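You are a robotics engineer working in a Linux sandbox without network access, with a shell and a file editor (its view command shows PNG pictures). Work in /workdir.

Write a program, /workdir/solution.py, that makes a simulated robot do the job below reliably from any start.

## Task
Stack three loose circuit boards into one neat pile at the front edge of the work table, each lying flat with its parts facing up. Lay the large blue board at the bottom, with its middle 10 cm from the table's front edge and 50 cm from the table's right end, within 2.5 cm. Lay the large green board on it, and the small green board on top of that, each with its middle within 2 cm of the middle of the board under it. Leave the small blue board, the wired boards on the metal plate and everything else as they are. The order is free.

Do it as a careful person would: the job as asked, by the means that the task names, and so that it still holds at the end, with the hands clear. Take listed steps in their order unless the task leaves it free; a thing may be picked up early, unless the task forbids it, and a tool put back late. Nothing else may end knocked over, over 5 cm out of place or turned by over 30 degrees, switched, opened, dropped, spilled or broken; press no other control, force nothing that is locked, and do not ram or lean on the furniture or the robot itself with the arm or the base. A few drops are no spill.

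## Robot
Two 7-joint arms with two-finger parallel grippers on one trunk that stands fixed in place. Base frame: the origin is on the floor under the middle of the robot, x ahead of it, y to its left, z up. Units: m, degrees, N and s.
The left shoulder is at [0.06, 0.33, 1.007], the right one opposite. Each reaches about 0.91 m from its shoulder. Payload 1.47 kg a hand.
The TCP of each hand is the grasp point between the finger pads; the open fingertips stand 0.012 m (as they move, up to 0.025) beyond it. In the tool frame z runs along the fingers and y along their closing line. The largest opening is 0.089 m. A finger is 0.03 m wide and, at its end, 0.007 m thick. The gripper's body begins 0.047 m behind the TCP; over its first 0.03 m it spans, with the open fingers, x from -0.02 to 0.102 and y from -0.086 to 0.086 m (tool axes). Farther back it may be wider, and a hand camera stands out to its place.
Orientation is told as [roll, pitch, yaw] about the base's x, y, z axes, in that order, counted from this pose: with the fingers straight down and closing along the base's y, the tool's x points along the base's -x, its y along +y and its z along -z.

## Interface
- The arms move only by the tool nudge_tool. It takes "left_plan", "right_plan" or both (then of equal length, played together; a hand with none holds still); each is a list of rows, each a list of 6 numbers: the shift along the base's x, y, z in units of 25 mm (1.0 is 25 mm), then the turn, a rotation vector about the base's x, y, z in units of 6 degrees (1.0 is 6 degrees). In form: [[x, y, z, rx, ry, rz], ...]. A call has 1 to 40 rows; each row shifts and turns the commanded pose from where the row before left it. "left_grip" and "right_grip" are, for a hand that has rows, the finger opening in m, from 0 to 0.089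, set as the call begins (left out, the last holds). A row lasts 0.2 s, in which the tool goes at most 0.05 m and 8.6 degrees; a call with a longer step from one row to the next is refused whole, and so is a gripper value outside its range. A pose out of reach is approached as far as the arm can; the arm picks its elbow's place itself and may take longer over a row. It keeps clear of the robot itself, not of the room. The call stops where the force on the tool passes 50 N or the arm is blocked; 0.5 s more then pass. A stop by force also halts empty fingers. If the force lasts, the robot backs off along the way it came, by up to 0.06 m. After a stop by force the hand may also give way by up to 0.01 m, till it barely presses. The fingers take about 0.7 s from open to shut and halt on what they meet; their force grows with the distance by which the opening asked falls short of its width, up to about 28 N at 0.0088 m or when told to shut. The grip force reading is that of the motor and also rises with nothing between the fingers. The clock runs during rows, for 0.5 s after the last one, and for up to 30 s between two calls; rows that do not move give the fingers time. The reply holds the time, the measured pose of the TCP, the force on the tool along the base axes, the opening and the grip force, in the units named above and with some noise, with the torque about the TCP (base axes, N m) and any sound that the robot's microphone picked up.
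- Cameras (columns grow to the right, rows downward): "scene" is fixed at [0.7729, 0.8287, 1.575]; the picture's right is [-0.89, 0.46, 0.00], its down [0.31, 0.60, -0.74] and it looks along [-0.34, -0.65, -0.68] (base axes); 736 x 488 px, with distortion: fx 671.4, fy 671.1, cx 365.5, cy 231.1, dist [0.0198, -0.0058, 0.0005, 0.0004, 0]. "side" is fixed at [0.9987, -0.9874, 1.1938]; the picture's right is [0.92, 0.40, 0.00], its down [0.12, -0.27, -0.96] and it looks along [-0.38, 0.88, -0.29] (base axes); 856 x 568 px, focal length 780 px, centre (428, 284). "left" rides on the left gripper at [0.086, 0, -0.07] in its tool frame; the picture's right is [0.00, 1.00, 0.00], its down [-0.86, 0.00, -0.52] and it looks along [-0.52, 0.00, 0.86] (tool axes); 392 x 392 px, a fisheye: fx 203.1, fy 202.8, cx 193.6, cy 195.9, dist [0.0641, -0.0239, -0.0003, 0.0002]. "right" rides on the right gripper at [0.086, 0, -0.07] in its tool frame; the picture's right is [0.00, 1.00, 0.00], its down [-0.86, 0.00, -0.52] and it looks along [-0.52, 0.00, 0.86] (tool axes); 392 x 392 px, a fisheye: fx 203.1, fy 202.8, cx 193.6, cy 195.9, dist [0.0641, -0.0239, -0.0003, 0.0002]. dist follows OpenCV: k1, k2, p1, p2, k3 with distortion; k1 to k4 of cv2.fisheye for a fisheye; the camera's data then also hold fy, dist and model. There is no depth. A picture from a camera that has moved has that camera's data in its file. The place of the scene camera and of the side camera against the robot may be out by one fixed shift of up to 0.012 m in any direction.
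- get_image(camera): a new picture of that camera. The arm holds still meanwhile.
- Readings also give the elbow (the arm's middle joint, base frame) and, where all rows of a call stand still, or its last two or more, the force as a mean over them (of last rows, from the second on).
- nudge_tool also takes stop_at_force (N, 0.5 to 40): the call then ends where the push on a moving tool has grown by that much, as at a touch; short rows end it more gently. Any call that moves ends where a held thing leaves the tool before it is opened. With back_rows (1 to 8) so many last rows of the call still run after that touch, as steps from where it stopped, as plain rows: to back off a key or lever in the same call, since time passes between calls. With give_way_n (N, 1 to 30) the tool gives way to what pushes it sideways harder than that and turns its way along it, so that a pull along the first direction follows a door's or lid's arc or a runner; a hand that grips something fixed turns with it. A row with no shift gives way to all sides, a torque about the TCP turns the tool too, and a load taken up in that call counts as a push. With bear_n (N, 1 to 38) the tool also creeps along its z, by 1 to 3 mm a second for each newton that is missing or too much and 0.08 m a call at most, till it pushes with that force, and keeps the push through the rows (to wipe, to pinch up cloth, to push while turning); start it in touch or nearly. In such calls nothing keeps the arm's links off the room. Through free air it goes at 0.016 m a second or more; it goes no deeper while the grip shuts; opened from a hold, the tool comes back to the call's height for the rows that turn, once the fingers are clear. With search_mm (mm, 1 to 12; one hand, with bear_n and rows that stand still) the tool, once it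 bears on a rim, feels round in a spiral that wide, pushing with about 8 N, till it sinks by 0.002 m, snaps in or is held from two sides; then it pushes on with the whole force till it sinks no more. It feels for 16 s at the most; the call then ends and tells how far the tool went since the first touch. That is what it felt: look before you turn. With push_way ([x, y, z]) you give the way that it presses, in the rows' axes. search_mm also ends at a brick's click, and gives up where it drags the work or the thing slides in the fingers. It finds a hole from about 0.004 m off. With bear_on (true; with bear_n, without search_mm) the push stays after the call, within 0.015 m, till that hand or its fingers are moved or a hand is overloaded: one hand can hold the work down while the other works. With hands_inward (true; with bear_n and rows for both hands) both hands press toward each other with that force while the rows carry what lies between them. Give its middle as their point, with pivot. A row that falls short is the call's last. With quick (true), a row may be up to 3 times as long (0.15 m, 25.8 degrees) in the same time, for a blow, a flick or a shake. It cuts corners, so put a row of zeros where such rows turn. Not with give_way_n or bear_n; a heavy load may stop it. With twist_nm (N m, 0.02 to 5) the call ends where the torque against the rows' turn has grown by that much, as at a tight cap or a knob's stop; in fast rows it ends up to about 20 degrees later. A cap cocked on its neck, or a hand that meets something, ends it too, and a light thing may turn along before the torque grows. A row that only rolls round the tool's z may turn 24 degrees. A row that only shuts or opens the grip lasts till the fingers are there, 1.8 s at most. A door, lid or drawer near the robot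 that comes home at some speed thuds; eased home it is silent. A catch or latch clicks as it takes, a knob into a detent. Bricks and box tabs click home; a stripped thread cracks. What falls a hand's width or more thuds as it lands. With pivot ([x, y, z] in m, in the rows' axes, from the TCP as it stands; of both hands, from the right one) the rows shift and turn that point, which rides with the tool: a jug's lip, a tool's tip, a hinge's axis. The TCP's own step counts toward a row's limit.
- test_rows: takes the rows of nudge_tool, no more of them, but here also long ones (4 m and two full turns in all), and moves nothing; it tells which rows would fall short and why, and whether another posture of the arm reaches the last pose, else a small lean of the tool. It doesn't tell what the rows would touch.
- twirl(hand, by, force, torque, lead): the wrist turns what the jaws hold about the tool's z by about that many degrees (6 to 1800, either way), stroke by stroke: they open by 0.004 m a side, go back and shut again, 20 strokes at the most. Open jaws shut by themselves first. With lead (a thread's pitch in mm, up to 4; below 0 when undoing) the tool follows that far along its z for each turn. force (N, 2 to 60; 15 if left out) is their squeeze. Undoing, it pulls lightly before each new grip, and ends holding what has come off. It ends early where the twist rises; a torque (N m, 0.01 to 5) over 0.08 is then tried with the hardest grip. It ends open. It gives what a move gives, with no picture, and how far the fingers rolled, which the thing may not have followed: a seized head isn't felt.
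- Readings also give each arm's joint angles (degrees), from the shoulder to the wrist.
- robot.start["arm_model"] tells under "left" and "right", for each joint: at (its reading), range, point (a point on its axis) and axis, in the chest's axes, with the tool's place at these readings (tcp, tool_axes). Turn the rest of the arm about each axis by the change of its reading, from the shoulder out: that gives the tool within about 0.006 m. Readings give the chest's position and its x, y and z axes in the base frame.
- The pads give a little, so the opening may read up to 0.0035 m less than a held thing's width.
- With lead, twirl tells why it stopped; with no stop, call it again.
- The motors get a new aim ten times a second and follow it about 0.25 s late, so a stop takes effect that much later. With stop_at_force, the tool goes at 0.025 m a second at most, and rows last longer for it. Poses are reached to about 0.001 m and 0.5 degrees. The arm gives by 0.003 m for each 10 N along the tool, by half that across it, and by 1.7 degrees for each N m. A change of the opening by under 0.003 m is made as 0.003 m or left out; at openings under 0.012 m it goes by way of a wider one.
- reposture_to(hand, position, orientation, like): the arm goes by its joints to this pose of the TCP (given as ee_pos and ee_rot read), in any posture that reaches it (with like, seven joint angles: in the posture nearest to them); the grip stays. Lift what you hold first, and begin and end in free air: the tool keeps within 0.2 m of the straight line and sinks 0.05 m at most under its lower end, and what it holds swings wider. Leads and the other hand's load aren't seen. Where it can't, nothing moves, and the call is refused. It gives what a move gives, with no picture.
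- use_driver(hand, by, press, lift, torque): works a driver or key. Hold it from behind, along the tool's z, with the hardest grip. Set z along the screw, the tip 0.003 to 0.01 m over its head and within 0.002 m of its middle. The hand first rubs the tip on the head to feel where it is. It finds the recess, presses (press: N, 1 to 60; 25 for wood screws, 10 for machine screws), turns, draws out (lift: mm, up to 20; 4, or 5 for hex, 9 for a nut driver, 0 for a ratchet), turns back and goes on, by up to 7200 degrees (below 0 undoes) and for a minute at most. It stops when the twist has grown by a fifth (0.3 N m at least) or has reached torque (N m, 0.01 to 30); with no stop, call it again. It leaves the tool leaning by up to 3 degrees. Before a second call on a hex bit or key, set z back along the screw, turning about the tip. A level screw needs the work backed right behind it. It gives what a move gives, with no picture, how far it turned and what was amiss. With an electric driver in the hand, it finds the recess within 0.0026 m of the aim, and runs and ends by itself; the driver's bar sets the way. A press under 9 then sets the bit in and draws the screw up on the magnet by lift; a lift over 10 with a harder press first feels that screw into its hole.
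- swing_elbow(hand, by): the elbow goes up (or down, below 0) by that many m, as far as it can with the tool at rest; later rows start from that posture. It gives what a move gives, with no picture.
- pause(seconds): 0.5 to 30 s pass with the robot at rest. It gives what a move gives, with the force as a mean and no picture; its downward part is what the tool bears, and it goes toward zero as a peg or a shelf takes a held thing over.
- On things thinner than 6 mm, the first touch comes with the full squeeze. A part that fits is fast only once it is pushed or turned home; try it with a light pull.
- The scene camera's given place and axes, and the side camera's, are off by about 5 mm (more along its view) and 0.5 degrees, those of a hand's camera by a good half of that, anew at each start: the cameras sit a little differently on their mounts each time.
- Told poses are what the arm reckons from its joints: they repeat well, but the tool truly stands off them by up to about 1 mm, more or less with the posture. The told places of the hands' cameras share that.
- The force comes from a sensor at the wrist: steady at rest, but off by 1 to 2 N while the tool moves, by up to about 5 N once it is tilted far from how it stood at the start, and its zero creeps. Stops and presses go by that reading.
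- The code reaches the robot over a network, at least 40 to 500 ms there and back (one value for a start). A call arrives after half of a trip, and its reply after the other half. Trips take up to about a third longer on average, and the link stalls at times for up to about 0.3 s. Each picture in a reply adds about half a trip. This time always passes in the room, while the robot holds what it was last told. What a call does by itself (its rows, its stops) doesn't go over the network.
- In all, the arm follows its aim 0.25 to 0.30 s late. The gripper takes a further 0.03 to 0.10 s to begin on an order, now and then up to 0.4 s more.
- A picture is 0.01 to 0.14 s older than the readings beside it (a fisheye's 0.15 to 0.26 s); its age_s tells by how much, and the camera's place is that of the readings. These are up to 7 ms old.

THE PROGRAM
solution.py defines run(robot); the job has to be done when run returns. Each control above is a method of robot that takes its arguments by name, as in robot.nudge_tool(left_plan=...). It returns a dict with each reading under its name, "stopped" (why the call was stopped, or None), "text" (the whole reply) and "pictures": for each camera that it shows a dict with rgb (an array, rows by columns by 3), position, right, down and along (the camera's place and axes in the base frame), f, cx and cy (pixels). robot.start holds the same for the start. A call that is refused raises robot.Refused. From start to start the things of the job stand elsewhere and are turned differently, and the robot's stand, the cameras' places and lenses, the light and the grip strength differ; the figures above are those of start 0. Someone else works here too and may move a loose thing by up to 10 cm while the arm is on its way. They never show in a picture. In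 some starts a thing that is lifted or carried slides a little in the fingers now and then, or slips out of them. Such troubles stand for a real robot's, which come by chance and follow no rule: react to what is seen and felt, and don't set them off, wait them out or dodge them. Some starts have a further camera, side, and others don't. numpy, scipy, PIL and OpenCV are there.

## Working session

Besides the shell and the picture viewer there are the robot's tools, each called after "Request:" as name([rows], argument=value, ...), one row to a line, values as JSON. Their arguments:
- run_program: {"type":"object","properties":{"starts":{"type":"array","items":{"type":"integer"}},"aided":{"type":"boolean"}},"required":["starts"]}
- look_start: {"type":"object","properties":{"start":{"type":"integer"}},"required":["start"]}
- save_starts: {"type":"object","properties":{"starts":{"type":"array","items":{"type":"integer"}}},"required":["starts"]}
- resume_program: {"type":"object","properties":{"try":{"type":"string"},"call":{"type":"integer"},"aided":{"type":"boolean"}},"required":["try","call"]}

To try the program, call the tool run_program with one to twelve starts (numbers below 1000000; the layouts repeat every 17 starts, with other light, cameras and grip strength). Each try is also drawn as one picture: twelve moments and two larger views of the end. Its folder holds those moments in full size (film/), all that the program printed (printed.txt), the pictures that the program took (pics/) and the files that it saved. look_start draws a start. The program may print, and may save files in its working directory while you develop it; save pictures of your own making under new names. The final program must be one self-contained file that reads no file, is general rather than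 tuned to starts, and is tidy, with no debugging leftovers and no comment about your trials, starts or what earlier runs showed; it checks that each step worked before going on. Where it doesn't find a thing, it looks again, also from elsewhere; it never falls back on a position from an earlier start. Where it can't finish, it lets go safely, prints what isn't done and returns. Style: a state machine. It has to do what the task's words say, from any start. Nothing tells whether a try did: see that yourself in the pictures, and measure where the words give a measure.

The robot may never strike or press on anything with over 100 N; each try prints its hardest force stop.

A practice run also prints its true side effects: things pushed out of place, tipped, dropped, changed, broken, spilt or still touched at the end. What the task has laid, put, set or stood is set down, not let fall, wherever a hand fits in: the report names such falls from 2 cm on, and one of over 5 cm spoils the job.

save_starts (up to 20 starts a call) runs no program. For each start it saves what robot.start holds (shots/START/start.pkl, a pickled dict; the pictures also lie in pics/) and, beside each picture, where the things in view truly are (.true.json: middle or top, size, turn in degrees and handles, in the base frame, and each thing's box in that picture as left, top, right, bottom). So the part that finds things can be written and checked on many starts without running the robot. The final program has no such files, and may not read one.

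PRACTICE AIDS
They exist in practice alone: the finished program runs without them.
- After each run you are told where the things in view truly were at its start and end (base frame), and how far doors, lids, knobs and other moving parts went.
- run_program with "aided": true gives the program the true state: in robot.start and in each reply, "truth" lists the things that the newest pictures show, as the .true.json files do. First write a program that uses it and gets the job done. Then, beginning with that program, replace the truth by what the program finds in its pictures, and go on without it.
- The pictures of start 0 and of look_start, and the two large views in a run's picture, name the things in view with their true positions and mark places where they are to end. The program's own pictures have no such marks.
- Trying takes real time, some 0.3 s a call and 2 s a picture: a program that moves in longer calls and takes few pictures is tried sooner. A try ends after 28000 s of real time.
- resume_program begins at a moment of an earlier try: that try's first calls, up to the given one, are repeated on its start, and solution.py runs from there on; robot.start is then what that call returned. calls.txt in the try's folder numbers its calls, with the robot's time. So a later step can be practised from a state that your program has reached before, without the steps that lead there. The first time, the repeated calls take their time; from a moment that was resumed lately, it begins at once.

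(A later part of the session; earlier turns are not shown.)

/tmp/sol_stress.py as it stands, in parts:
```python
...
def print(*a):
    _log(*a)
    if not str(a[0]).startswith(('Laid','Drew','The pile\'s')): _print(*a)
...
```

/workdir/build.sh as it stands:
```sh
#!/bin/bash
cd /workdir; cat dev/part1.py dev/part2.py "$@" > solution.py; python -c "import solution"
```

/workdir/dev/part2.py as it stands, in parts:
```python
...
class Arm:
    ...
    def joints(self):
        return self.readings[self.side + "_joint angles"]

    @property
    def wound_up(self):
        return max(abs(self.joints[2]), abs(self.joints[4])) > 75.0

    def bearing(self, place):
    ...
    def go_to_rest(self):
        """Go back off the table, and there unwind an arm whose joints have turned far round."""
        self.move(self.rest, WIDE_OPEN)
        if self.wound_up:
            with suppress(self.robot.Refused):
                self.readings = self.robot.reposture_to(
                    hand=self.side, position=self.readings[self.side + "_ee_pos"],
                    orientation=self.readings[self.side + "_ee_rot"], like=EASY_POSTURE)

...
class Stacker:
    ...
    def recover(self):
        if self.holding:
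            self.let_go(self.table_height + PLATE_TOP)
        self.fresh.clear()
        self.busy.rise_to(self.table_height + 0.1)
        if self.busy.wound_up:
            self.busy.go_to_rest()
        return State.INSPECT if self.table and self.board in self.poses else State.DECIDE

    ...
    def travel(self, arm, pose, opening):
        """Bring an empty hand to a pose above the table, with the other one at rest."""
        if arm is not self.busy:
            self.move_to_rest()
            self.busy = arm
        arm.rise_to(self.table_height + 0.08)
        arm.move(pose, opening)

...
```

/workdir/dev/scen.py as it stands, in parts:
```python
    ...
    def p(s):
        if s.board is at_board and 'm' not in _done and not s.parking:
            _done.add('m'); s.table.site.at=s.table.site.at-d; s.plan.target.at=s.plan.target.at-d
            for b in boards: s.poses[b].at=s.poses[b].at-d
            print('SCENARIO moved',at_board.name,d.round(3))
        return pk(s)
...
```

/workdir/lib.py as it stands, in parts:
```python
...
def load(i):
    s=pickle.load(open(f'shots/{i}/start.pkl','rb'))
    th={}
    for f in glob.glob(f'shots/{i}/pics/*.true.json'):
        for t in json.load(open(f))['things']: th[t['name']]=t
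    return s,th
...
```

Request:
run_program(starts=[149,151,152,155,156,158], aided=true)

```text
start 149: the program ran to its end; ended at 383 s after 213 calls; force stops 0; side effects: none; picture: runs/017_start149/film.png
truly, at the start (base frame, m): video board middle [0.657, 0.208, 0.767], turned -126.0 degrees; work table middle [0.944, 0.35, 0.38], turned -90.0 degrees; sound board middle [0.623, -0.258, 0.767], turned -102.0 degrees; serial board middle [0.761, -0.043, 0.764], turned 1.0 degrees; flux brush middle [0.769, -0.21, 0.766], turned -90.0 degrees; dead logic chip middle [0.797, -0.34, 0.768], turned -89.0 degrees; scrap tray middle [0.795, -0.34, 0.77], turned -90.0 degrees; dead logic chip middle [0.799, -0.36, 0.768], turned -83.0 degrees; debug probe middle [0.778, 0.096, 0.764], turned -90.0 degrees; glass dish middle [0.81, -0.44, 0.772], turned -90.0 degrees; orange jumper wire middle [0.859, 0.251, 0.849]; cream debug wire middle [0.836, 0.181, 0.782]; green debug wire middle [0.84, 0.178, 0.785]; blue debug wire middle [0.839, 0.18, 0.78]; long white jumper wire middle [0.877, 0.282, 0.864]; purple debug wire middle [0.842, 0.178, 0.778]
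truly, at the end (base frame, m): video board middle [0.6, 0.002, 0.767], turned 179.0 degrees; work table middle [0.944, 0.35, 0.38], turned -90.0 degrees; sound board middle [0.6, 0.001, 0.779], turned 179.0 degrees; serial board middle [0.596, 0.004, 0.786], turned -1.0 degrees; dead logic chip middle [0.799, -0.36, 0.768], turned -83.0 degrees; scrap tray middle [0.795, -0.34, 0.77], turned -90.0 degrees; dead logic chip middle [0.797, -0.34, 0.768], turned -89.0 degrees; flux brush middle [0.769, -0.21, 0.766], turned -90.0 degrees; glass dish middle [0.81, -0.44, 0.772], turned -90.0 degrees
SCENARIO intruder large green board [ 0.004 -0.049  0.   ]
Not in place: large blue board, large green board, small green board.
CARRY, large green board: it is not in the fingers
CARRY, small green board: the right hand fell short of its pose
The three boards are stacked.

start 151: the program ran to its end; ended at 417 s after 191 calls; force stops 0; side effects: none; picture: runs/017_start151/film.png
truly, at the start (base frame, m): video board middle [0.658, 0.265, 0.767], turned -122.0 degrees; work table middle [0.944, 0.4, 0.38], turned -90.0 degrees; sound board middle [0.643, -0.2, 0.767], turned 36.0 degrees; serial board middle [0.756, 0.06, 0.764], turned 179.0 degrees; flux brush middle [0.768, -0.16, 0.766], turned -90.0 degrees
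truly, at the end (base frame, m): video board middle [0.598, 0.051, 0.767], turned 180.0 degrees; work table middle [0.944, 0.4, 0.38], turned -90.0 degrees; sound board middle [0.598, 0.051, 0.779], turned 180.0 degrees; serial board middle [0.598, 0.053, 0.786], turned 179.0 degrees; dead logic chip middle [0.799, -0.31, 0.768], turned -83.0 degrees; glass dish middle [0.81, -0.39, 0.772], turned -90.0 degrees; scrap tray middle [0.795, -0.29, 0.77], turned -90.0 degrees; dead logic chip middle [0.797, -0.29, 0.768], turned -89.0 degrees; dead logic chip middle [0.795, -0.27, 0.768], turned -95.0 degrees; flux brush middle [0.768, -0.16, 0.766], turned -90.0 degrees
SCENARIO intruder large green board [0.004 0.005 0.   ]
Not in place: large blue board, large green board, small green board.
PICK, large green board: it is no longer where it was
The three boards are stacked.

start 152: the program ran to its end; ended at 272 s after 133 calls; force stops 0; side effects: none; picture: runs/017_start152/film.png
truly, at the start (base frame, m): video board middle [0.63, 0.229, 0.767], turned 154.0 degrees; work table middle [0.944, 0.35, 0.38], turned -90.0 degrees; sound board middle [0.633, -0.258, 0.767], turned -172.0 degrees; serial board middle [0.754, -0.012, 0.764], turned -94.0 degrees; flux brush middle [0.768, -0.21, 0.766], turned -90.0 degrees
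truly, at the end (base frame, m): video board middle [0.603, -0.001, 0.767], turned 179.0 degrees; work table middle [0.944, 0.35, 0.38], turned -90.0 degrees; sound board middle [0.603, -0.003, 0.779], turned 180.0 degrees; serial board middle [0.598, 0.003, 0.786], turned -91.0 degrees; dead logic chip middle [0.799, -0.36, 0.768], turned -83.0 degrees; scrap tray middle [0.795, -0.34, 0.77], turned -90.0 degrees; dead logic chip middle [0.797, -0.34, 0.768], turned -89.0 degrees; dead logic chip middle [0.795, -0.32, 0.768], turned -95.0 degrees; flux brush middle [0.768, -0.21, 0.766], turned -90.0 degrees; glass dish middle [0.81, -0.44, 0.772], turned -90.0 degrees
SCENARIO blind
DRAW, small green board: it is no longer where it was
The three boards are stacked.

start 155: the program ran to its end; ended at 966 s after 626 calls; force stops 0; side effects: none; picture: runs/017_start155/film.png
truly, at the start (base frame, m): video board middle [0.734, 0.193, 0.767], turned -150.0 degrees; work table middle [1.044, 0.3, 0.38], turned -90.0 degrees; sound board middle [0.78, -0.267, 0.767], turned -17.0 degrees; serial board middle [0.865, -0.059, 0.764], turned 78.0 degrees
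truly, at the end (base frame, m): video board middle [0.704, -0.051, 0.767], turned -178.0 degrees; work table middle [1.044, 0.3, 0.38], turned -90.0 degrees; sound board middle [0.705, -0.044, 0.779], turned 1.0 degrees; serial board middle [0.717, -0.047, 0.787], turned -178.0 degrees
SCENARIO blind
CARRY, small green board: the right hand fell short of its pose
CARRY, small green board: it is not in the fingers
CARRY, small green board: it is not in the fingers
CARRY, small green board: the right hand fell short of its pose
CARRY, small green board: the right hand fell short of its pose
CARRY, small green board: the right hand fell short of its pose
CARRY, small green board: the right hand fell short of its pose
CARRY, small green board: the right hand fell short of its pose
CARRY, small green board: the right hand fell short of its pose
CARRY, small green board: the right hand fell short of its pose
PICK, small green board: the right hand fell short of its pose
CARRY, small green board: the right hand fell short of its pose
CARRY, small green board: the right hand fell short of its pose
CARRY, small green board: the right hand fell short of its pose
CARRY, small green board: the right hand fell short of its pose
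CARRY, small green board: the right hand fell short of its pose
CARRY, small green board: the right hand fell short of its pose
CARRY, small green board: the right hand fell short of its pose
CARRY, small green board: the right hand fell short of its pose
CARRY, small green board: the right hand fell short of its pose
CARRY, small green board: the right hand fell short of its pose
CARRY, small green board: the right hand fell short of its pose
CARRY, small green board: the right hand fell short of its pose
CARRY, small green board: the right hand fell short of its pose
CARRY, small green board: the right hand fell short of its pose
CARRY, small green board: the right hand fell short of its pose
CARRY, small green board: the right hand fell short of its pose
The three boards are stacked.

start 156: the program ran to its end; ended at 333 s after 172 calls; force stops 0; side effects: none; picture: runs/017_start156/film.png
truly, at the start (base frame, m): video board middle [0.677, 0.135, 0.767], turned 72.0 degrees; work table middle [0.944, 0.3, 0.38], turned -90.0 degrees; sound board middle [0.688, -0.308, 0.767], turned 93.0 degrees; serial board middle [0.788, -0.127, 0.764], turned 158.0 degrees
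truly, at the end (base frame, m): video board middle [0.602, -0.054, 0.767], turned 0.0 degrees; work table middle [0.944, 0.3, 0.38], turned -90.0 degrees; sound board middle [0.604, -0.055, 0.779], turned -1.0 degrees; serial board middle [0.611, -0.057, 0.786], turned 180.0 degrees; flux brush middle [0.768, -0.26, 0.766], turned -90.0 degrees; dead logic chip middle [0.795, -0.37, 0.768], turned -95.0 degrees; scrap tray middle [0.795, -0.39, 0.77], turned -90.0 degrees; dead logic chip middle [0.797, -0.39, 0.768], turned -89.0 degrees; dead logic chip middle [0.799, -0.41, 0.768], turned -83.0 degrees; glass dish middle [0.81, -0.49, 0.772], turned -90.0 degrees
SCENARIO blind
CARRY, large blue board: it is not in the fingers
CARRY, large green board: it is not in the fingers
CARRY, large green board: it is not in the fingers
CARRY, large green board: it is not in the fingers
The three boards are stacked.

start 158: the program ran to its end; ended at 227 s after 130 calls; force stops 0; side effects: none; picture: runs/017_start158/film.png
truly, at the start (base frame, m): video board middle [0.715, 0.148, 0.767], turned -60.0 degrees; work table middle [0.994, 0.3, 0.38], turned -90.0 degrees; sound board middle [0.673, -0.326, 0.767], turned -58.0 degrees; serial board middle [0.811, -0.11, 0.764], turned -109.0 degrees; lamp shade middle [0.864, 0.682, 1.209], turned to 0.0 degrees (shut 0.0, open 40.0)
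truly, at the end (base frame, m): video board middle [0.646, -0.051, 0.767], turned 0.0 degrees; work table middle [0.994, 0.3, 0.38], turned -90.0 degrees; sound board middle [0.645, -0.049, 0.779], turned 0.0 degrees; serial board middle [0.648, -0.048, 0.786], turned -90.0 degrees
truly, parts that move: lamp shade turns from 0 (shut) to 40 (open) degrees: 0 at the start, 0 to 0 on the way, 0 at the end
SCENARIO blind
PICK, large blue board: it is no longer where it was
The three boards are stacked.
```

```bash
cd /workdir && L=runs/017_start155/log.txt; n=$(grep -n 'fell short' $L | head -1 | cut -d: -f1); sed -n "$((n-22)),$((n+1))p" $L | cut -c1-210; echo ...; n=$(grep -n 'fell short' $L | sed -n 4p | cut -d: -f1); sed -n "$((n-16)),$((n+8))p" $L | cut -c1-210; echo; L=runs/017_start149/log.txt; n=$(grep -n 'fell short' $L | head -1 | cut -d: -f1); sed -n "$((n-12)),$((n+1))p" $L | cut -c1-210
```

```text
  [inspect r p32 194s] ser [ 0.746 -0.167  0.759] y77 t0.9 | err [3. 1.] true t0 z[0.76, 0.767]
    196.4 r 4 [0.7418, -0.1719, 0.8472] [-0.1, 39.8, -166.8] [0.1, -0.1, -0.1] 0.0 [136, -73, -104, 99, -108, 46, 55] 
    198.8 r 3 [0.7417, -0.1713, 0.8064] [-0.2, 39.8, -166.9] [0.1, 0.0, 0.1] 0.0 [138, -76, -107, 98, -112, 44, 58] 
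    203.6 r 32 [0.742, -0.171, 0.7903] [-0.2, 40.0, -167.0] [0.1, -0.1, 0.7] 0.0 [138, -78, -108, 97, -115, 43, 59] stopped in row 21 (right hand): the force on the tool changed by as much as was asked; the com
    205.0 r 26 [0.7419, -0.1711, 0.7903] [-0.2, 40.0, -167.0] [0.2, -0.1, 0.8] 0.0 [138, -78, -108, 97, -115, 43, 59] stopped in row 4 (right hand): the force on the tool changed by as much as was asked; the co
    205.8 r 1 [0.7385, -0.1741, 0.7902] [-0.2, 40.0, -167.0] [0.6, 0.5, 2.2] 0.0 [137, -77, -108, 98, -115, 43, 59] 
    206.6 r 1 [0.7354, -0.1777, 0.7903] [-0.3, 40.1, -167.1] [0.6, 1.1, 3.5] 0.0 [136, -77, -108, 99, -115, 43, 60] 
    207.4 r 1 [0.7327, -0.1804, 0.79] [-0.3, 40.1, -167.1] [0.7, 1.2, 3.8] 0.0 [136, -77, -108, 100, -116, 42, 60] 
Drew the small green board by 0.01 m.
  [draw r p33 207s] ser [ 0.736 -0.177  0.759] y78 t0.9 | err [-0. -2.] true t0 z[0.76, 0.767]
    208.9 r 4 [0.7325, -0.181, 0.8353] [-0.2, 40.0, -167.0] [0.0, 0.0, 0.1] 0.0 [134, -73, -105, 101, -110, 45, 57] 
    210.3 r 4 [0.6572, -0.1946, 0.8687] [0.0, 31.4, -167.2] [0.1, -0.1, 0.0] 0.0888 [124, -65, -97, 115, -95, 52, 54] 
  [inspect r p34 210s] ser [ 0.739 -0.174  0.759] y77 t0.9 | err [3. 1.] true t0 z[0.76, 0.767]
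    213.7 r 9 [0.741, -0.1498, 0.8338] [0.1, -0.4, 167.1] [-0.4, -0.1, -0.3] 0.0204 [172, -77, -107, 43, -69, 89, 46] 
    214.8 r 2 [0.7394, -0.1529, 0.8009] [0.1, 0.3, 167.5] [0.1, 0.0, -0.1] 0.0204 [169, -78, -107, 49, -70, 85, 48] 
    219.0 r 30 [0.7394, -0.1527, 0.7873] [0.1, 0.2, 167.5] [-0.1, 0.0, 0.3] 0.0204 [169, -79, -108, 49, -71, 84, 48] stopped in row 18 (right hand): the force on the tool changed by as much as was asked; the co
    219.9 r 1 [0.7395, -0.1527, 0.7874] [0.1, 0.3, 167.6] [-0.1, -0.2, 0.1] 0.0204 [169, -79, -108, 49, -71, 84, 48] 
    220.9 r 1 [0.7395, -0.1526, 0.7874] [0.1, 0.3, 167.6] [0.1, 0.0, -0.1] 0.0063 [169, -79, -108, 49, -71, 84, 48] 
  [pick r p36 221s] ser [ 0.736 -0.176  0.759] y78 t0.9 | err [-0. -1.] true t0 z[0.76, 0.768]
    222.3 r 4 [0.7395, -0.1524, 0.8216] [0.1, 0.2, 167.6] [0.2, 0.2, -0.6] 0.0063 [170, -77, -107, 48, -69, 87, 47] 
    224.2 r 10 [0.7169, -0.0787, 0.821] [0.0, 0.2, 175.4] [-0.1, 0.1, -0.3] 0.0063 [175, -83, -92, 47, -84, 93, 47] 
  [carry r p37 224s] ser [ 0.718 -0.103  0.796] y86 t0.1 | err [ 2. -1.] true t0 z[0.794, 0.801]
CARRY, small green board: the right hand fell short of its pose
    228.3 r 40 [0.7172, -0.0787, 0.8074] [0.0, 0.3, 175.4] [0.3, 0.2, 0.2] 0.0063 [175, -84, -93, 48, -84, 92, 47] stopped in row 18 (right hand): the force on the tool changed by as much as was asked; the comm
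...
    349.2 r 5 [0.7099, -0.0705, 0.8378] [-0.1, 0.1, -177.5] [-0.2, -0.1, -0.4] 0.0159 [176, -83, -88, 47, -86, 96, 41] 
  rest small green board 21.1 table 0.7580
    350.2 r 2 [0.7092, -0.0707, 0.8521] [-0.1, 0.3, -177.4] [0.0, 0.1, -0.2] 0.0159 [175, -80, -91, 48, -82, 95, 41] 
    353.6 r 14 [0.4397, -0.4002, 0.9871] [-0.3, 0.2, -179.7] [-0.2, 0.1, -0.1] 0.0888 [92, -82, -57, 124, -63, 111, 43] 
  [recover r p53 354s] ser [ 0.713 -0.094  0.784] y93 t0.1 | err [ 2. -1.] true t9 z[0.771, 0.793]
    356.6 r 12 [0.6375, -0.12, 0.8934] [0.1, 31.0, -160.3] [0.1, 0.5, -0.2] 0.0888 [132, -86, -82, 114, -106, 74, 49] 
  [inspect r p54 357s] ser [ 0.714 -0.092  0.782] y94 t8.7 | err [3. 1.] true t9 z[0.771, 0.793]
    359.8 r 8 [0.7098, -0.0728, 0.8595] [-8.9, 0.2, -176.1] [-0.1, 0.0, -0.2] 0.0195 [169, -84, -84, 54, -82, 93, 40] 
    361.1 r 3 [0.708, -0.0741, 0.8251] [-8.0, 6.2, -177.0] [-0.1, 0.2, -0.2] 0.0195 [161, -87, -86, 68, -88, 84, 46] 
    365.8 r 31 [0.7079, -0.074, 0.808] [-8.0, 6.1, -177.0] [-0.1, 0.0, 0.9] 0.0195 [161, -89, -86, 68, -90, 84, 46] stopped in row 21 (right hand): the force on the tool changed by as much as was asked; the com
    366.7 r 1 [0.7079, -0.074, 0.808] [-8.0, 6.2, -177.0] [-0.2, 0.0, 0.5] 0.0195 [161, -89, -86, 68, -90, 84, 46] 
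    367.7 r 1 [0.7079, -0.074, 0.808] [-8.0, 6.1, -177.0] [-0.1, 0.2, 0.1] 0.0063 [161, -89, -86, 68, -90, 84, 46] 
  [pick r p56 368s] ser [ 0.713 -0.093  0.779] y94 t10.5 | err [1. 1.] true t9 z[0.771, 0.792]
    369.3 r 3 [0.7098, -0.0699, 0.8217] [-0.1, 0.1, -176.3] [-0.3, 0.1, -0.3] 0.0063 [175, -85, -88, 49, -87, 95, 40] 
    370.2 r 4 [0.7098, -0.07, 0.8218] [-0.1, 0.1, -176.3] [-0.3, 0.1, -0.3] 0.0063 [175, -85, -88, 49, -87, 95, 40] 
  [carry r p57 370s] ser [ 0.713 -0.094  0.797] y94 t0.0 | err [ 2. -1.] true t1 z[0.794, 0.803]
CARRY, small green board: the right hand fell short of its pose
    373.9 r 40 [0.7098, -0.0697, 0.8084] [-0.1, 0.1, -176.3] [-0.6, 0.0, 0.1] 0.0063 [174, -86, -89, 50, -88, 94, 40] stopped in row 15 (right hand): the force on the tool changed by as much as was asked; the c
    375.1 r 33 [0.71, -0.0696, 0.8084] [-0.1, 0.1, -176.3] [-0.2, 0.0, 0.5] 0.0063 [175, -86, -89, 49, -88, 94, 40] stopped in row 4 (right hand): the force on the tool changed by as much as was asked; the comm
    376.2 r 1 [0.71, -0.0696, 0.8084] [-0.1, 0.1, -176.3] [-0.5, -0.1, -0.1] 0.0159 [175, -86, -89, 50, -88, 94, 40] 
    377.6 r 5 [0.7092, -0.0706, 0.8386] [-0.1, 0.1, -176.3] [-0.5, 0.2, -0.1] 0.0159 [175, -83, -88, 48, -86, 96, 40] 
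  rest small green board 21.3 table 0.7580
    378.6 r 2 [0.7085, -0.0721, 0.8525] [-0.1, 0.2, -176.3] [-0.3, 0.2, -0.3] 0.0159 [175, -80, -93, 48, -81, 95, 40] 
    382.0 r 14 [0.4391, -0.3999, 0.9864] [0.1, 0.1, 180.0] [-0.2, 0.0, -0.2] 0.0888 [91, -80, -58, 124, -63, 110, 43] 
  [recover r p57 382s] ser [ 0.713 -0.094  0.784] y94 t0.0 | err [ 1. -2.] true t9 z[0.771, 0.793]

  [draw r p55 319s] ser [ 0.702 -0.108  0.762] y1 t0.9 | err [-6. -5.] true t0 z[0.76, 0.767]
    320.6 r 4 [0.6954, -0.1096, 0.836] [0.1, 39.7, -157.6] [0.1, 1.8, -0.6] 0.0 [143, -60, -115, 104, -102, 32, 58] 
    322.1 r 4 [0.6263, -0.1333, 0.8728] [0.1, 31.2, -160.6] [0.3, 1.1, -0.4] 0.0888 [131, -50, -105, 118, -86, 39, 54] 
  [inspect r p56 322s] ser [ 0.708 -0.102  0.761] y2 t1.4 | err [1. 1.] true t0 z[0.76, 0.767]
    326.2 r 14 [0.7287, -0.0998, 0.8363] [0.1, 0.8, -90.4] [0.7, 0.5, 0.6] 0.0195 [175, -82, -91, 43, -84, 94, -51] 
    327.8 r 2 [0.7288, -0.0974, 0.8029] [0.1, 0.1, -88.5] [0.1, 0.7, 0.3] 0.0195 [175, -85, -92, 44, -85, 92, -52] 
    332.1 r 30 [0.7296, -0.0974, 0.7878] [0.1, 0.1, -88.6] [0.5, 0.6, 1.0] 0.0195 [175, -86, -93, 44, -85, 90, -52] stopped in row 19 (right hand): the force on the tool changed by as much as was asked; the com
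    333.2 r 1 [0.7296, -0.0973, 0.7878] [0.1, 0.1, -88.5] [0.3, 0.7, 0.8] 0.0195 [175, -86, -93, 44, -85, 90, -52] 
    334.2 r 1 [0.7296, -0.0973, 0.7878] [0.1, 0.1, -88.6] [0.6, 0.7, 0.6] 0.0064 [175, -86, -93, 44, -85, 90, -52] 
  [pick r p58 334s] ser [ 0.707 -0.102  0.762] y1 t0.5 | err [1. 1.] true t0 z[0.76, 0.768]
    335.3 r 4 [0.7291, -0.0975, 0.8051] [0.1, 0.2, -88.6] [0.3, 0.7, -0.3] 0.0064 [175, -85, -93, 44, -84, 92, -52] 
  [carry r p58 335s] ser [ 0.707 -0.102  0.781] y1 t0.1 | err [2. 1.] true t0 z[0.777, 0.785]
CARRY, small green board: the right hand fell short of its pose
    339.9 r 29 [0.7294, -0.0974, 0.7879] [0.1, 0.1, -88.5] [0.3, 0.4, 0.2] 0.0064 [175, -86, -93, 44, -85, 90, -52] stopped in row 20 (right hand): the force on the tool changed by as much as was asked; the com
```

```bash
cd /workdir && python - <<'E'
import pickle
s=pickle.load(open('shots/0/start.pkl','rb'))
for h in ('left','right'):
    m=s['arm_model'][h]; print(h,{k:m[k] for k in ('range','point','axis','at')})
E
grep -E '^    [0-9.]+ r' runs/017_start155/log.txt | awk 'NR<60' | sed -E 's/\] \[[^]]*\] 0\.0[0-9]* /] /; s/stopped.*//' | cut -c1-110 | awk 'NR%2==0'; grep -h REPOSTURE runs/01[4-7]*/log.txt | cut -c1-150 | head -12;  grep -c 'reposture refused' runs/01[4-7]*/log.txt | grep -v ':0'; cat dev/joints.py
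```

```text
left {'range': [[-175.0, 175.0], [-116.0, 118.0], [-175.0, 175.0], [-3.0, 181.0], [-175.0, 175.0], [-95.0, 178.0], [-175.0, 175.0]], 'point': [[0.06, 0.33, 0.0], [0.06, 0.33, 0.0], [0.0088, 0.2821, 0.2845], [0.044, 0.319, 0.297], [0.2826, 0.5663, 0.2246], [0.2826, 0.5663, 0.2246], [0.3355, 0.6208, 0.1277]], 'axis': [[0.0, 0.0, -1.0], [-0.6835, 0.73, 0.0], [0.1747, 0.1636, -0.9709], [-0.7215, 0.6922, -0.0132], [-0.6332, -0.6521, 0.417], [-0.7175, 0.6965, -0.0004], [-0.0006, 0.0, 1.0]], 'at': [-43.12, -13.85, -3.16, 128.48, -0.81, 65.33, 134.18]}
right {'range': [[-175.0, 175.0], [-116.0, 118.0], [-175.0, 175.0], [-3.0, 181.0], [-175.0, 175.0], [-95.0, 178.0], [-175.0, 175.0]], 'point': [[0.06, -0.33, 0.0], [0.06, -0.33, 0.0], [0.0395, -0.4734, 0.2547], [0.0823, -0.4486, 0.2721], [0.364, -0.2405, 0.2976], [0.364, -0.2405, 0.2976], [0.4213, -0.1906, 0.2006]], 'axis': [[0.0, 0.0, 1.0], [-0.9899, 0.1415, 0.0], [-0.07, -0.4895, 0.8692], [-0.5741, 0.7323, 0.3662], [0.7463, 0.652, -0.134], [-0.6581, 0.7529, -0.0014], [0.0008, -0.0012, -1.0]], 'at': [81.86, -29.64, -47.78, 119.2, -21.77, 82.31, -138.78]}
    40.0 r 19 [0.6714, 0.1445, 0.8708] [0.1, 30.6, -142.1] [54, 51, -23, 73, 30, 30, -17] 
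    51.1 r 24 [0.5799, 0.0763, 0.8713] [-0.1, -0.2, -52.1] [47, 44, -14, 70, 10, 67, -95] 
    61.2 r 19 [0.4407, -0.4009, 0.9861] [0.4, -0.1, 179.9] [55, -32, -55, 129, -27, 72, 13] 
    70.0 r 6 [0.6199, -0.4499, 0.9551] [-0.2, 12.0, -179.9] [42, 23, -63, 106, 30, 54, -33] 
    77.9 r 12 [0.4403, -0.4004, 0.9865] [0.0, 0.3, 179.7] [57, -34, -56, 129, -29, 73, 15] 
    121.8 r 6 [0.7046, -0.2741, 0.8739] [-0.2, 30.7, -174.9] [146, -32, -140, 110, -51, 20, 36] 
    127.4 r 2 [0.7449, -0.2361, 0.8026] [0.1, 0.1, -107.8] [164, -66, -130, 57, -47, 74, -46] 
    132.8 r 1 [0.7447, -0.2368, 0.788] [0.1, 0.1, -107.8] [164, -68, -130, 58, -48, 72, -46] 
    135.2 r 3 [0.7451, -0.2367, 0.8093] [0.1, 0.1, -107.8] [164, -66, -129, 57, -47, 75, -46] 
    140.2 r 11 [0.6587, -0.0345, 0.8082] [-0.1, 0.2, -90.2] [176, -64, -124, 68, -50, 72, -41] 
    144.4 r 34 [0.6568, -0.0328, 0.8005] [0.0, 0.1, -89.7] [175, -64, -125, 68, -51, 72, -41] 
    147.0 r 5 [0.6565, -0.0329, 0.8503] [0.0, 0.2, -89.7] [175, -61, -122, 66, -49, 77, -42] 
    153.3 r 6 [0.7949, -0.0834, 0.8697] [0.0, 30.9, -161.4] [170, -58, -135, 71, -56, 38, 28] 
    158.8 r 3 [0.8632, -0.0636, 0.8062] [0.2, 39.9, -161.9] [176, -87, -112, 43, -90, 41, 28] 
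    165.0 r 26 [0.8637, -0.0633, 0.7901] [0.2, 39.9, -161.8] [176, -94, -98, 41, -103, 45, 27] 
    166.7 r 1 [0.8564, -0.0705, 0.7903] [0.1, 40.2, -161.9] [171, -93, -100, 48, -105, 44, 30] 
    168.4 r 1 [0.847, -0.0805, 0.7901] [0.1, 40.3, -161.9] [167, -90, -104, 55, -104, 43, 34] 
    170.2 r 1 [0.8359, -0.0903, 0.79] [0.0, 40.3, -162.0] [162, -89, -104, 61, -105, 43, 37] 
    172.0 r 1 [0.8264, -0.1005, 0.7903] [0.1, 40.2, -161.9] [159, -88, -105, 66, -106, 43, 39] 
    173.8 r 1 [0.8164, -0.1109, 0.79] [0.1, 40.2, -162.0] [156, -86, -106, 71, -107, 42, 41] 
    175.6 r 1 [0.8068, -0.1203, 0.79] [0.0, 40.2, -161.9] [153, -86, -106, 75, -108, 42, 43] 
    177.3 r 1 [0.7993, -0.1306, 0.7901] [0.0, 40.2, -162.0] [150, -85, -106, 78, -109, 42, 44] 
    179.1 r 1 [0.7916, -0.1401, 0.7902] [0.0, 40.3, -162.0] [148, -84, -106, 82, -110, 42, 45] 
    180.7 r 1 [0.7856, -0.15, 0.7901] [0.0, 40.2, -162.0] [145, -83, -107, 84, -110, 41, 45] 
    182.4 r 1 [0.78, -0.158, 0.7902] [0.0, 40.2, -162.0] [144, -83, -107, 86, -110, 41, 46] 
    184.0 r 1 [0.7707, -0.1641, 0.7902] [0.0, 40.1, -162.0] [142, -82, -107, 89, -111, 41, 47] 
    185.7 r 1 [0.7613, -0.1663, 0.7901] [0.1, 40.1, -161.9] [140, -81, -107, 92, -112, 41, 48] 
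    187.3 r 1 [0.751, -0.1687, 0.7902] [0.0, 40.1, -162.0] [138, -80, -107, 94, -112, 41, 50] 
    189.0 r 1 [0.7415, -0.1742, 0.7904] [0.0, 40.1, -162.0] [136, -80, -107, 97, -113, 41, 51] 
    252.0 r 0 [0.4409, -0.4017, 0.9875] [-0.1, 0.1, -179.7] [0.2, 0.1, -0.2] 0.0888 [-3, -17, -7, 131, -2, 66, -9] REPOSTURE 
    14.8 r 0 [0.4402, -0.3998, 0.9865] [0.1, 0.1, 179.9] [-0.3, 0.3, -0.4] 0.0889 [-4, -17, -6, 131, -2, 66, -9] REPOSTURE 
    153.1 l 0 [0.4402, 0.4016, 0.9861] [-0.3, 0.0, -179.4] [-0.3, 0.1, -0.2] 0.0887 [-4, -17, -6, 131, -2, 66, -8] REPOSTURE 
    286.4 r 0 [0.4396, -0.401, 0.9879] [-0.2, 0.4, -180.0] [0.2, 0.6, -0.3] 0.0888 [-4, -17, -6, 131, -2, 66, -9] REPOSTURE 
    243.9 r 0 [0.4406, -0.4002, 0.9872] [0.0, -0.5, -179.9] [-0.2, -0.2, -0.5] 0.0888 [-3, -16, -6, 130, -2, 66, -9] REPOSTURE 
    14.7 r 0 [0.4401, -0.3999, 0.9875] [0.0, 0.4, -179.6] [-0.4, -0.1, 0.0] 0.0887 [-4, -17, -6, 131, -2, 66, -9] REPOSTURE 
    244.1 r 0 [0.4393, -0.4002, 0.9875] [-0.2, 0.2, 179.7] [0.3, -0.2, 0.0] 0.0887 [-4, -17, -6, 131, -2, 66, -9] REPOSTURE 
    14.7 r 0 [0.4401, -0.3999, 0.9875] [0.0, 0.4, -179.6] [-0.4, -0.1, 0.0] 0.0887 [-4, -17, -6, 131, -2, 66, -9] REPOSTURE 
    289.9 l 0 [0.4397, 0.4004, 0.9866] [-0.3, 0.1, -179.8] [0.5, 0.2, 0.7] 0.0887 [-4, -17, -6, 131, -2, 66, -8] REPOSTURE 
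    14.6 r 0 [0.44, -0.401, 0.987] [0.0, -0.2, 180.0] [-0.1, 0.1, -0.2] 0.0887 [-4, -17, -6, 130, -2, 66, -9] REPOSTURE 
    188.9 r 0 [0.441, -0.4003, 0.9871] [0.1, 0.1, 179.8] [-0.4, 0.0, 0.0] 0.0887 [-3, -17, -6, 131, -2, 66, -8] REPOSTURE 
    302.1 l 0 [0.4405, 0.4003, 0.9883] [-0.3, 0.0, 179.7] [0.5, 0.1, 1.0] 0.0887 [-4, -17, -6, 131, -2, 66, -9] REPOSTURE 
import sys,glob,re,numpy as np
for d in sorted(sum([glob.glob('/workdir/runs/'+p) for p in sys.argv[1:]],[])):
    J={'l':[],'r':[]}
    for line in open(d+'/log.txt'):
        m=re.match(r' +[0-9.]+ ([lr]) \d+ .*\] [0-9.]+ (\[[-0-9, ]+\])',line)
        if m: J[m[1]].append(eval(m[2]))
    print(d[14:],*[f"{k} {np.min(v,0).tolist()} {np.max(v,0).tolist()}".replace(' ','') for k,v in J.items()])
```

```bash
cd /workdir && L=runs/017_start155/log.txt; grep -E '^    [0-9.]+ r|^  \[' $L | awk '$1>=240 && $1<=335 || /^  \[/ && /[ ](2[4-9][0-9]|3[0-3][0-9])s/' | sed -E 's/\] \[[^]]*\] 0\.0[0-9]* /] /; s/stopped.*//' | cut -c1-110 | grep -v ' r 1 '; python dev/joints.py '00[789]*' | cut -c1-170
```

```text
  [inspect r p38 240s] ser [ 0.722 -0.127  0.766] y91 t13.7 | err [4. 2.] true t14 z[0.759, 0.782]
    241.9 r 4 [0.718, -0.1323, 0.853] [-0.2, 40.2, -163.2] [135, -91, -89, 104, -120, 62, 49] 
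    244.3 r 3 [0.7184, -0.1324, 0.8135] [0.4, 40.0, -162.9] [136, -93, -93, 103, -124, 60, 51] 
    249.0 r 33 [0.7183, -0.1328, 0.7975] [0.4, 40.0, -162.9] [136, -94, -94, 103, -125, 59, 51] 
    253.2 r 26 [0.7185, -0.1404, 0.7911] [0.4, 40.0, -162.9] [135, -94, -95, 103, -126, 58, 51] 
  [draw r p39 259s] ser [ 0.719 -0.167  0.766] y92 t13.7 | err [-1. -5.] true t0 z[0.76, 0.767]
    260.3 r 4 [0.7181, -0.1719, 0.836] [0.3, 40.1, -163.3] [130, -90, -92, 106, -120, 59, 48] 
    261.8 r 4 [0.6415, -0.1864, 0.8757] [-0.1, 30.9, -166.0] [123, -85, -84, 118, -106, 72, 51] 
  [inspect r p40 262s] ser [ 0.722 -0.161  0.76 ] y91 t1.3 | err [3. 1.] true t0 z[0.76, 0.767]
    264.8 r 7 [0.7197, -0.1376, 0.8337] [0.2, -0.1, -179.2] [166, -83, -90, 55, -84, 95, 40] 
    265.9 r 2 [0.7172, -0.14, 0.8027] [-0.3, 0.2, -178.2] [163, -85, -91, 59, -85, 92, 40] 
    270.3 r 31 [0.7172, -0.1399, 0.7872] [-0.3, 0.1, -178.1] [163, -86, -92, 59, -86, 90, 40] 
  [pick r p42 272s] ser [ 0.721 -0.163  0.76 ] y92 t1.3 | err [1. 0.] true t0 z[0.76, 0.767]
    273.8 r 4 [0.717, -0.1398, 0.8217] [-0.3, 0.2, -178.1] [164, -83, -90, 58, -84, 93, 40] 
  [carry r p42 274s] ser [ 0.72  -0.163  0.797] y92 t0.1 | err [ 0. -5.] true t0 z[0.76, 0.767]
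    275.2 r 4 [0.7168, -0.1396, 0.8584] [-0.3, 0.1, -178.1] [165, -80, -89, 56, -82, 96, 39] 
    278.4 r 13 [0.4395, -0.4001, 0.9864] [0.1, 0.0, 180.0] [92, -82, -57, 124, -64, 112, 44] 
  [recover r p42 278s] ser [ 0.72  -0.163  0.797] y92 t0.1 | err [ 0. -5.] true t0 z[0.76, 0.767]
    281.0 r 10 [0.6432, -0.1822, 0.9079] [-0.2, 31.0, -165.9] [124, -86, -79, 117, -105, 77, 49] 
  [inspect r p43 281s] ser [ 0.723 -0.156  0.759] y92 t0.5 | err [3. 2.] true t0 z[0.76, 0.767]
    284.1 r 7 [0.7193, -0.1319, 0.8328] [-0.1, 0.2, -177.8] [166, -84, -87, 55, -87, 96, 39] 
    285.2 r 2 [0.7176, -0.1359, 0.8017] [0.1, -0.2, -178.3] [165, -86, -89, 57, -88, 93, 40] 
    289.1 r 31 [0.7177, -0.1359, 0.7873] [0.1, -0.2, -178.2] [164, -87, -90, 58, -88, 92, 40] 
  [pick r p45 291s] ser [ 0.721 -0.159  0.759] y92 t0.5 | err [1. 0.] true t0 z[0.76, 0.767]
    292.6 r 4 [0.7178, -0.1352, 0.8222] [0.1, -0.2, -178.3] [165, -84, -88, 56, -86, 95, 40] 
  [carry r p45 293s] ser [ 0.721 -0.158  0.798] y92 t0.0 | err [ 1. -6.] true t0 z[0.76, 0.767]
    293.8 r 3 [0.7182, -0.1354, 0.8586] [0.1, -0.2, -178.3] [167, -81, -87, 53, -84, 98, 39] 
    297.0 r 13 [0.4394, -0.4007, 0.9863] [-0.1, -0.1, -179.7] [94, -85, -56, 124, -65, 114, 44] 
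  [recover r p45 297s] ser [ 0.721 -0.158  0.798] y92 t0.0 | err [ 1. -6.] true t0 z[0.76, 0.767]
    299.6 r 10 [0.6436, -0.1783, 0.9078] [-0.1, 30.9, -165.5] [125, -89, -78, 117, -106, 79, 48] 
  [inspect r p46 300s] ser [ 0.723 -0.15   0.759] y90 t0.9 | err [3. 2.] true t0 z[0.76, 0.767]
    302.8 r 7 [0.7197, -0.1264, 0.8335] [0.1, 0.4, 179.6] [167, -85, -84, 54, -90, 97, 42] 
    303.9 r 2 [0.7187, -0.1294, 0.8021] [0.1, -0.3, -179.9] [166, -88, -86, 55, -90, 95, 42] 
    308.1 r 31 [0.7189, -0.129, 0.7872] [0.2, -0.3, -179.9] [166, -89, -87, 56, -91, 94, 42] 
  [pick r p48 310s] ser [ 0.72  -0.153  0.759] y90 t0.9 | err [ 0. -1.] true t0 z[0.76, 0.767]
    311.4 r 4 [0.7187, -0.1295, 0.8213] [0.1, -0.3, -179.9] [167, -86, -86, 54, -89, 96, 41] 
    313.1 r 8 [0.71, -0.0699, 0.8212] [0.1, -0.1, -178.9] [176, -85, -87, 48, -89, 96, 42] 
  [carry r p49 313s] ser [ 0.713 -0.094  0.797] y91 t0.2 | err [ 2. -1.] true t0 z[0.794, 0.801]
    317.0 r 40 [0.7099, -0.0693, 0.8084] [0.1, -0.1, -178.8] [175, -86, -87, 49, -89, 94, 43] 
    318.2 r 33 [0.71, -0.0692, 0.8084] [0.1, 0.0, -178.8] [175, -86, -88, 49, -89, 94, 43] 
    320.9 r 5 [0.7089, -0.0699, 0.8378] [0.1, -0.1, -178.9] [176, -84, -87, 47, -88, 97, 42] 
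    321.9 r 2 [0.7084, -0.0707, 0.852] [-0.3, 0.2, -178.8] [175, -81, -90, 48, -83, 96, 42] 
    325.3 r 14 [0.4391, -0.3997, 0.9866] [0.3, -0.1, 179.9] [92, -82, -57, 124, -63, 111, 44] 
  [recover r p49 325s] ser [ 0.713 -0.093  0.784] y91 t0.3 | err [ 1. -1.] true t9 z[0.771, 0.793]
    328.3 r 12 [0.6376, -0.1198, 0.8946] [-0.2, 31.0, -160.0] [132, -86, -82, 114, -105, 74, 49] 
  [inspect r p50 328s] ser [ 0.715 -0.091  0.781] y93 t8.6 | err [3. 1.] true t9 z[0.771, 0.793]
    331.7 r 9 [0.7115, -0.0715, 0.8592] [-8.5, 0.5, -176.9] [169, -84, -84, 53, -83, 93, 40] 
    332.8 r 2 [0.7091, -0.0729, 0.825] [-8.0, 6.1, -178.1] [162, -88, -84, 68, -90, 86, 47] 
007_start1 l[-14,-18,-22,51,-12,9,-83][42,62,16,131,22,72,109] r[-3,-22,-38,43,-14,-18,-90][40,69,7,137,21,78,114]
007_start14 l[-14,-18,-23,40,-11,9,-83][31,64,17,131,12,78,84] r[0,-22,-38,35,-14,-11,-91][47,73,12,131,24,80,77]
007_start2 l[-4,-21,-33,42,-12,9,-88][39,64,7,131,21,76,82] r[3,-25,-46,43,-19,-10,-94][42,74,12,131,31,74,73]
007_start3 l[-54,-22,8,79,-32,0,-70][11,47,51,144,15,67,97] r[-2,-24,-42,44,-17,-6,-93][39,64,17,142,21,81,110]
007_start4 l[-13,-18,-21,50,-7,-2,-86][32,61,14,153,10,72,86] r[3,-23,-40,48,-16,-11,-92][46,62,4,142,16,73,114]
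007_start5 l[-3,-20,-32,72,-11,7,-87][55,53,8,131,28,67,112] r[-152,-73,50,43,-21,5,-100][-69,27,154,138,92,83,74]
007_start6 l[-13,-18,-29,75,-10,6,-84][53,51,15,131,25,66,110] r[1,-23,-40,45,-16,-6,-93][35,64,9,131,26,74,74]
007_start7 l[2,-21,-36,86,-14,1,-91][42,42,-2,143,19,68,84] r[-153,-73,50,47,-22,1,-99][-68,27,161,144,104,82,75]
008_start10 l[33,-86,-141,46,-103,11,-103][176,48,-31,130,45,104,138] r[-28,-17,-12,47,-34,-8,-81][23,64,41,136,5,74,90]
008_start11 l[-15,-18,-30,80,-11,4,-84][49,47,15,131,24,66,104] r[-3,-21,-38,44,-14,-9,-90][48,64,6,131,21,74,119]
008_start12 l[-14,-18,-25,65,-11,8,-83][31,54,17,131,10,67,84] r[-2,-21,-37,45,-18,-14,-90][34,77,19,131,23,74,77]
008_start13 l[2,-22,-38,64,-14,2,-90][46,54,-2,140,23,68,82] r[-9,-21,-37,44,-24,-13,-91][47,64,24,149,11,77,120]
008_start15 l[-16,-18,-16,51,-17,-7,-87][24,62,22,142,8,72,89] r[-6,-22,-38,56,-14,1,-92][37,57,16,143,10,71,84]
008_start16 l[44,-26,-141,63,-20,4,-105][125,68,-40,143,54,78,98] r[1,-24,-43,47,-17,-6,-93][63,64,6,158,44,77,84]
008_start8 l[2,-21,-44,82,-14,4,-90][62,52,-1,134,38,68,102] r[-2,-22,-37,44,-14,-9,-91][38,63,18,135,17,74,79]
008_start9 l[-14,-18,-23,81,-8,2,-86][33,44,13,134,11,66,85] r[8,-26,-47,45,-20,-9,-94][52,63,4,151,25,74,111]
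009_start102 l[-6,-19,-29,50,-10,4,-89][37,62,7,132,25,76,105] r[-37,-22,-38,44,-37,-8,-77][32,66,34,131,8,75,126]
009_start103 l[-14,-18,-25,51,-11,7,-83][44,62,16,131,22,71,109] r[-36,-27,-49,46,-37,-8,-78][46,69,31,131,7,75,123]
009_start104 l[-4,-20,-34,18,-16,-15,-88][40,76,17,131,18,86,118] r[-34,-22,-38,38,-36,-9,-80][32,76,41,131,7,80,88]
009_start105 l[-8,-19,-27,81,-9,5,-86][35,46,12,132,13,67,84] r[-136,-18,-6,41,-30,-5,-82][21,68,133,141,7,78,122]
009_start107 l[-4,-26,-48,72,-21,7,-94][47,50,4,131,27,70,119] r[-33,-26,-47,44,-36,-6,-83][44,64,43,140,7,75,90]
009_start109 l[-11,-20,-34,87,-18,1,-91][36,43,22,143,9,67,85] r[-33,-23,-40,47,-46,-11,-84][34,62,47,144,7,74,90]
009_start112 l[-15,-18,-22,48,-10,0,-84][36,63,17,144,21,76,107] r[-44,-20,-1,43,-53,-7,-77][19,66,51,135,11,77,93]
009_start118 l[-5,-19,-26,67,-9,1,-89][44,54,4,147,21,67,111] r[-30,-22,-39,44,-27,-7,-87][34,63,26,147,6,74,124]
```

```bash
cd /workdir && cat > dev/flips.py <<'E'
import sys,glob,re,numpy as np
n=0;easy=0
for d in sorted(sum([glob.glob('/workdir/runs/'+p) for p in sys.argv[1:]],[])):
    last={}
    for line in open(d+'/log.txt'):
        m=re.match(r' +([0-9.]+) ([lr]) \d+ (\[.*?\]) (\[.*?\]) .*\] [0-9.]+ (\[[-0-9, ]+\])',line)
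        if not m: continue
        J=eval(m[5]); p=last.get(m[2]); cur=(eval(m[3]),eval(m[4]),J)
        if p:
            if p[2][1]<0 and abs(p[2][0])<100 and (J[1]>0 or abs(J[0])>100): n+=1; easy+=abs(p[2][0])<10
            if abs(p[2][0])<100<=abs(J[0]): print(d[14:],m[1],m[2],np.round(p[0],2).tolist(),p[2][:5],'->',np.round(cur[0],2).tolist(),round(cur[1][1]),J[:5])
        last[m[2]]=cur
print('crossings',n,'from easy',easy)
E
python dev/flips.py '00[789]*' '01*' | awk '!(/017_start155/ && ++c>1)' | cut -c1-150
```

```text
008_start10 23.8 l [0.65, 0.25, 0.86] [53, 48, -62, 91, 45] -> [0.44, 0.4, 0.99] 0 [112, 27, -130, 130, 22]
008_start10 40.6 l [0.6, 0.25, 0.96] [74, 18, -70, 114, 20] -> [0.44, 0.4, 0.99] 0 [114, 27, -132, 130, 21]
008_start10 193.2 l [0.44, 0.4, 0.99] [87, -74, -60, 125, -59] -> [0.57, 0.09, 0.91] 31 [128, -73, -84, 124, -97]
008_start16 24.4 l [0.54, 0.25, 0.86] [80, 45, -82, 117, 50] -> [0.44, 0.4, 0.99] 0 [108, 30, -127, 130, 25]
008_start16 42.0 l [0.6, 0.25, 0.96] [79, 24, -78, 112, 28] -> [0.44, 0.4, 0.99] 0 [110, 29, -129, 130, 24]
008_start16 87.8 l [0.53, 0.04, 0.87] [76, 15, -40, 132, 45] -> [0.44, 0.4, 0.99] 0 [125, 22, -141, 130, 15]
011_start129 136.1 r [0.44, -0.4, 0.99] [-67, -26, 49, 130, 21] -> [0.59, -0.19, 0.87] 31 [-114, -16, 134, 133, 51]
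011_start133 26.5 l [0.67, 0.25, 0.87] [48, 52, -61, 84, 46] -> [0.44, 0.4, 0.99] 0 [112, 27, -130, 130, 22]Traceback (most recent call last):
  File "/workdir/dev/flips.py", line 5, in <module>
    for line in open(d+'/log.txt'):
                ~~~~^^^^^^^^^^^^^^
FileNotFoundError: [Errno 2] No such file or directory: '/workdir/runs/012_start126/log.txt'
```

```bash
cd /workdir && python dev/flips.py '00[789]*' '01[013-7]*' | awk '!(/017_start155/ && ++c>1)' | cut -c1-150 | tail -n +9
```

```text
014_start130 248.3 r [0.6, -0.01, 0.88] [70, 26, -38, 116, 47] -> [0.44, -0.4, 0.99] 0 [121, 23, -138, 130, 17]
014_start132 69.8 l [0.44, 0.4, 0.99] [-64, -25, 47, 130, 19] -> [0.58, 0.22, 0.87] 31 [-109, -14, 127, 136, 54]
014_start132 79.5 l [0.44, 0.4, 0.99] [-70, -29, 52, 130, 24] -> [0.58, 0.22, 0.87] 31 [-109, -15, 126, 136, 54]
014_start132 85.1 l [0.5, 0.26, 0.87] [-49, -11, 68, 152, 61] -> [0.61, 0.28, 0.84] 0 [-131, -36, 129, 105, 34]
014_start135 90.0 l [0.67, 0.2, 0.86] [48, 47, -51, 85, 38] -> [0.55, 0.24, 0.89] 31 [121, 3, -109, 145, 16]
014_start135 149.6 l [0.53, 0.04, 0.88] [77, 15, -41, 132, 46] -> [0.44, 0.4, 0.99] 0 [124, 22, -140, 130, 15]
014_start135 271.0 r [0.44, -0.4, 0.99] [57, -34, -56, 129, -29] -> [0.64, -0.11, 0.87] 31 [157, -29, -137, 116, -56]
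014_start135 290.9 r [0.44, -0.4, 0.99] [69, -46, -62, 128, -40] -> [0.64, -0.11, 0.91] 31 [140, -38, -113, 113, -66]
014_start135 314.0 r [0.44, -0.4, 0.99] [68, -45, -62, 128, -39] -> [0.6, -0.08, 0.91] 31 [139, -31, -112, 121, -63]
014_start135 366.5 r [0.44, -0.4, 0.99] [67, -44, -61, 128, -38] -> [0.55, -0.08, 0.91] 31 [134, -20, -110, 130, -53]
014_start136 282.8 r [0.58, 0.01, 0.88] [72, 25, -38, 116, 45] -> [0.44, -0.4, 0.99] 0 [123, 23, -139, 130, 16]
015_start145 239.8 r [0.58, -0.04, 0.89] [77, 23, -47, 122, 50] -> [0.44, -0.4, 0.99] 0 [119, 24, -135, 130, 18]
016_start141 240.6 r [0.59, -0.33, 0.87] [51, 15, -46, 135, 57] -> [0.44, -0.4, 0.99] 0 [110, 28, -129, 130, 23]
016_start151 285.8 l [0.53, 0.09, 0.88] [-27, 11, 49, 138, -41] -> [0.44, 0.4, 0.99] 0 [-121, 36, 123, 129, -31]
017_start149 163.5 r [0.44, -0.4, 0.99] [57, -34, -56, 129, -29] -> [0.6, -0.3, 0.96] 12 [117, -17, -109, 114, -23]
017_start149 194.1 r [0.44, -0.4, 0.99] [63, -40, -60, 129, -34] -> [0.53, -0.13, 0.89] 31 [115, -9, -97, 142, -39]
017_start149 265.1 r [0.44, -0.4, 0.99] [63, -40, -59, 129, -34] -> [0.52, -0.2, 0.87] 31 [100, -5, -91, 148, -40]
017_start149 350.7 r [0.44, -0.4, 0.99] [87, -75, -60, 125, -59] -> [0.63, -0.13, 0.87] 31 [129, -78, -88, 116, -103]
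017_start151 184.6 r [0.54, 0.01, 0.86] [77, 23, -38, 123, 55] -> [0.44, -0.4, 0.99] 0 [122, 23, -138, 130, 16]
017_start151 298.4 l [0.53, 0.09, 0.87] [-25, 11, 47, 138, -42] -> [0.44, 0.4, 0.99] 0 [-121, 36, 122, 129, -31]
017_start155 119.7 r [0.44, -0.4, 0.99] [57, -34, -56, 129, -29] -> [0.66, -0.15, 0.98] 31 [142, -22, -121, 111, -37]
crossings 629 from easy 175
```

```bash
cd /workdir && python - <<'E'
p='dev/part2.py'; s=open(p).read()
def rep(a,b,n=1):
    global s
    assert s.count(a)==n,(a,s.count(a)); s=s.replace(a,b)
rep('''    def wound_up(self):
        return max(abs(self.joints[2]), abs(self.joints[4])) > 75.0
''','''    def winding(self):
        """How far the shoulder, upper arm or forearm has turned towards its stop."""
        return max(abs(self.joints[joint]) for joint in (0, 2, 4))
''')
rep('''        """Go back off the table, and there unwind an arm whose joints have turned far round."""
''','''        """Go back off the table, and unwind the arm there."""
''')
rep('''        if self.wound_up:
''','''        if self.winding > 30.0:
''')
rep('''        if self.busy.wound_up:
            self.busy.go_to_rest()
''','')
rep('''        """Bring an empty hand to a pose above the table, with the other one at rest."""
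        if arm is not self.busy:
''','''        """Bring an empty hand to a pose above the table, with its arm unwound and the other one at rest."""
        if arm is not self.busy or arm.winding > 90.0:
''')
open(p,'w').write(s)
E
grep -n wound_up dev/*.py; ./build.sh dev/debug.py
```

```text
(no output)
```

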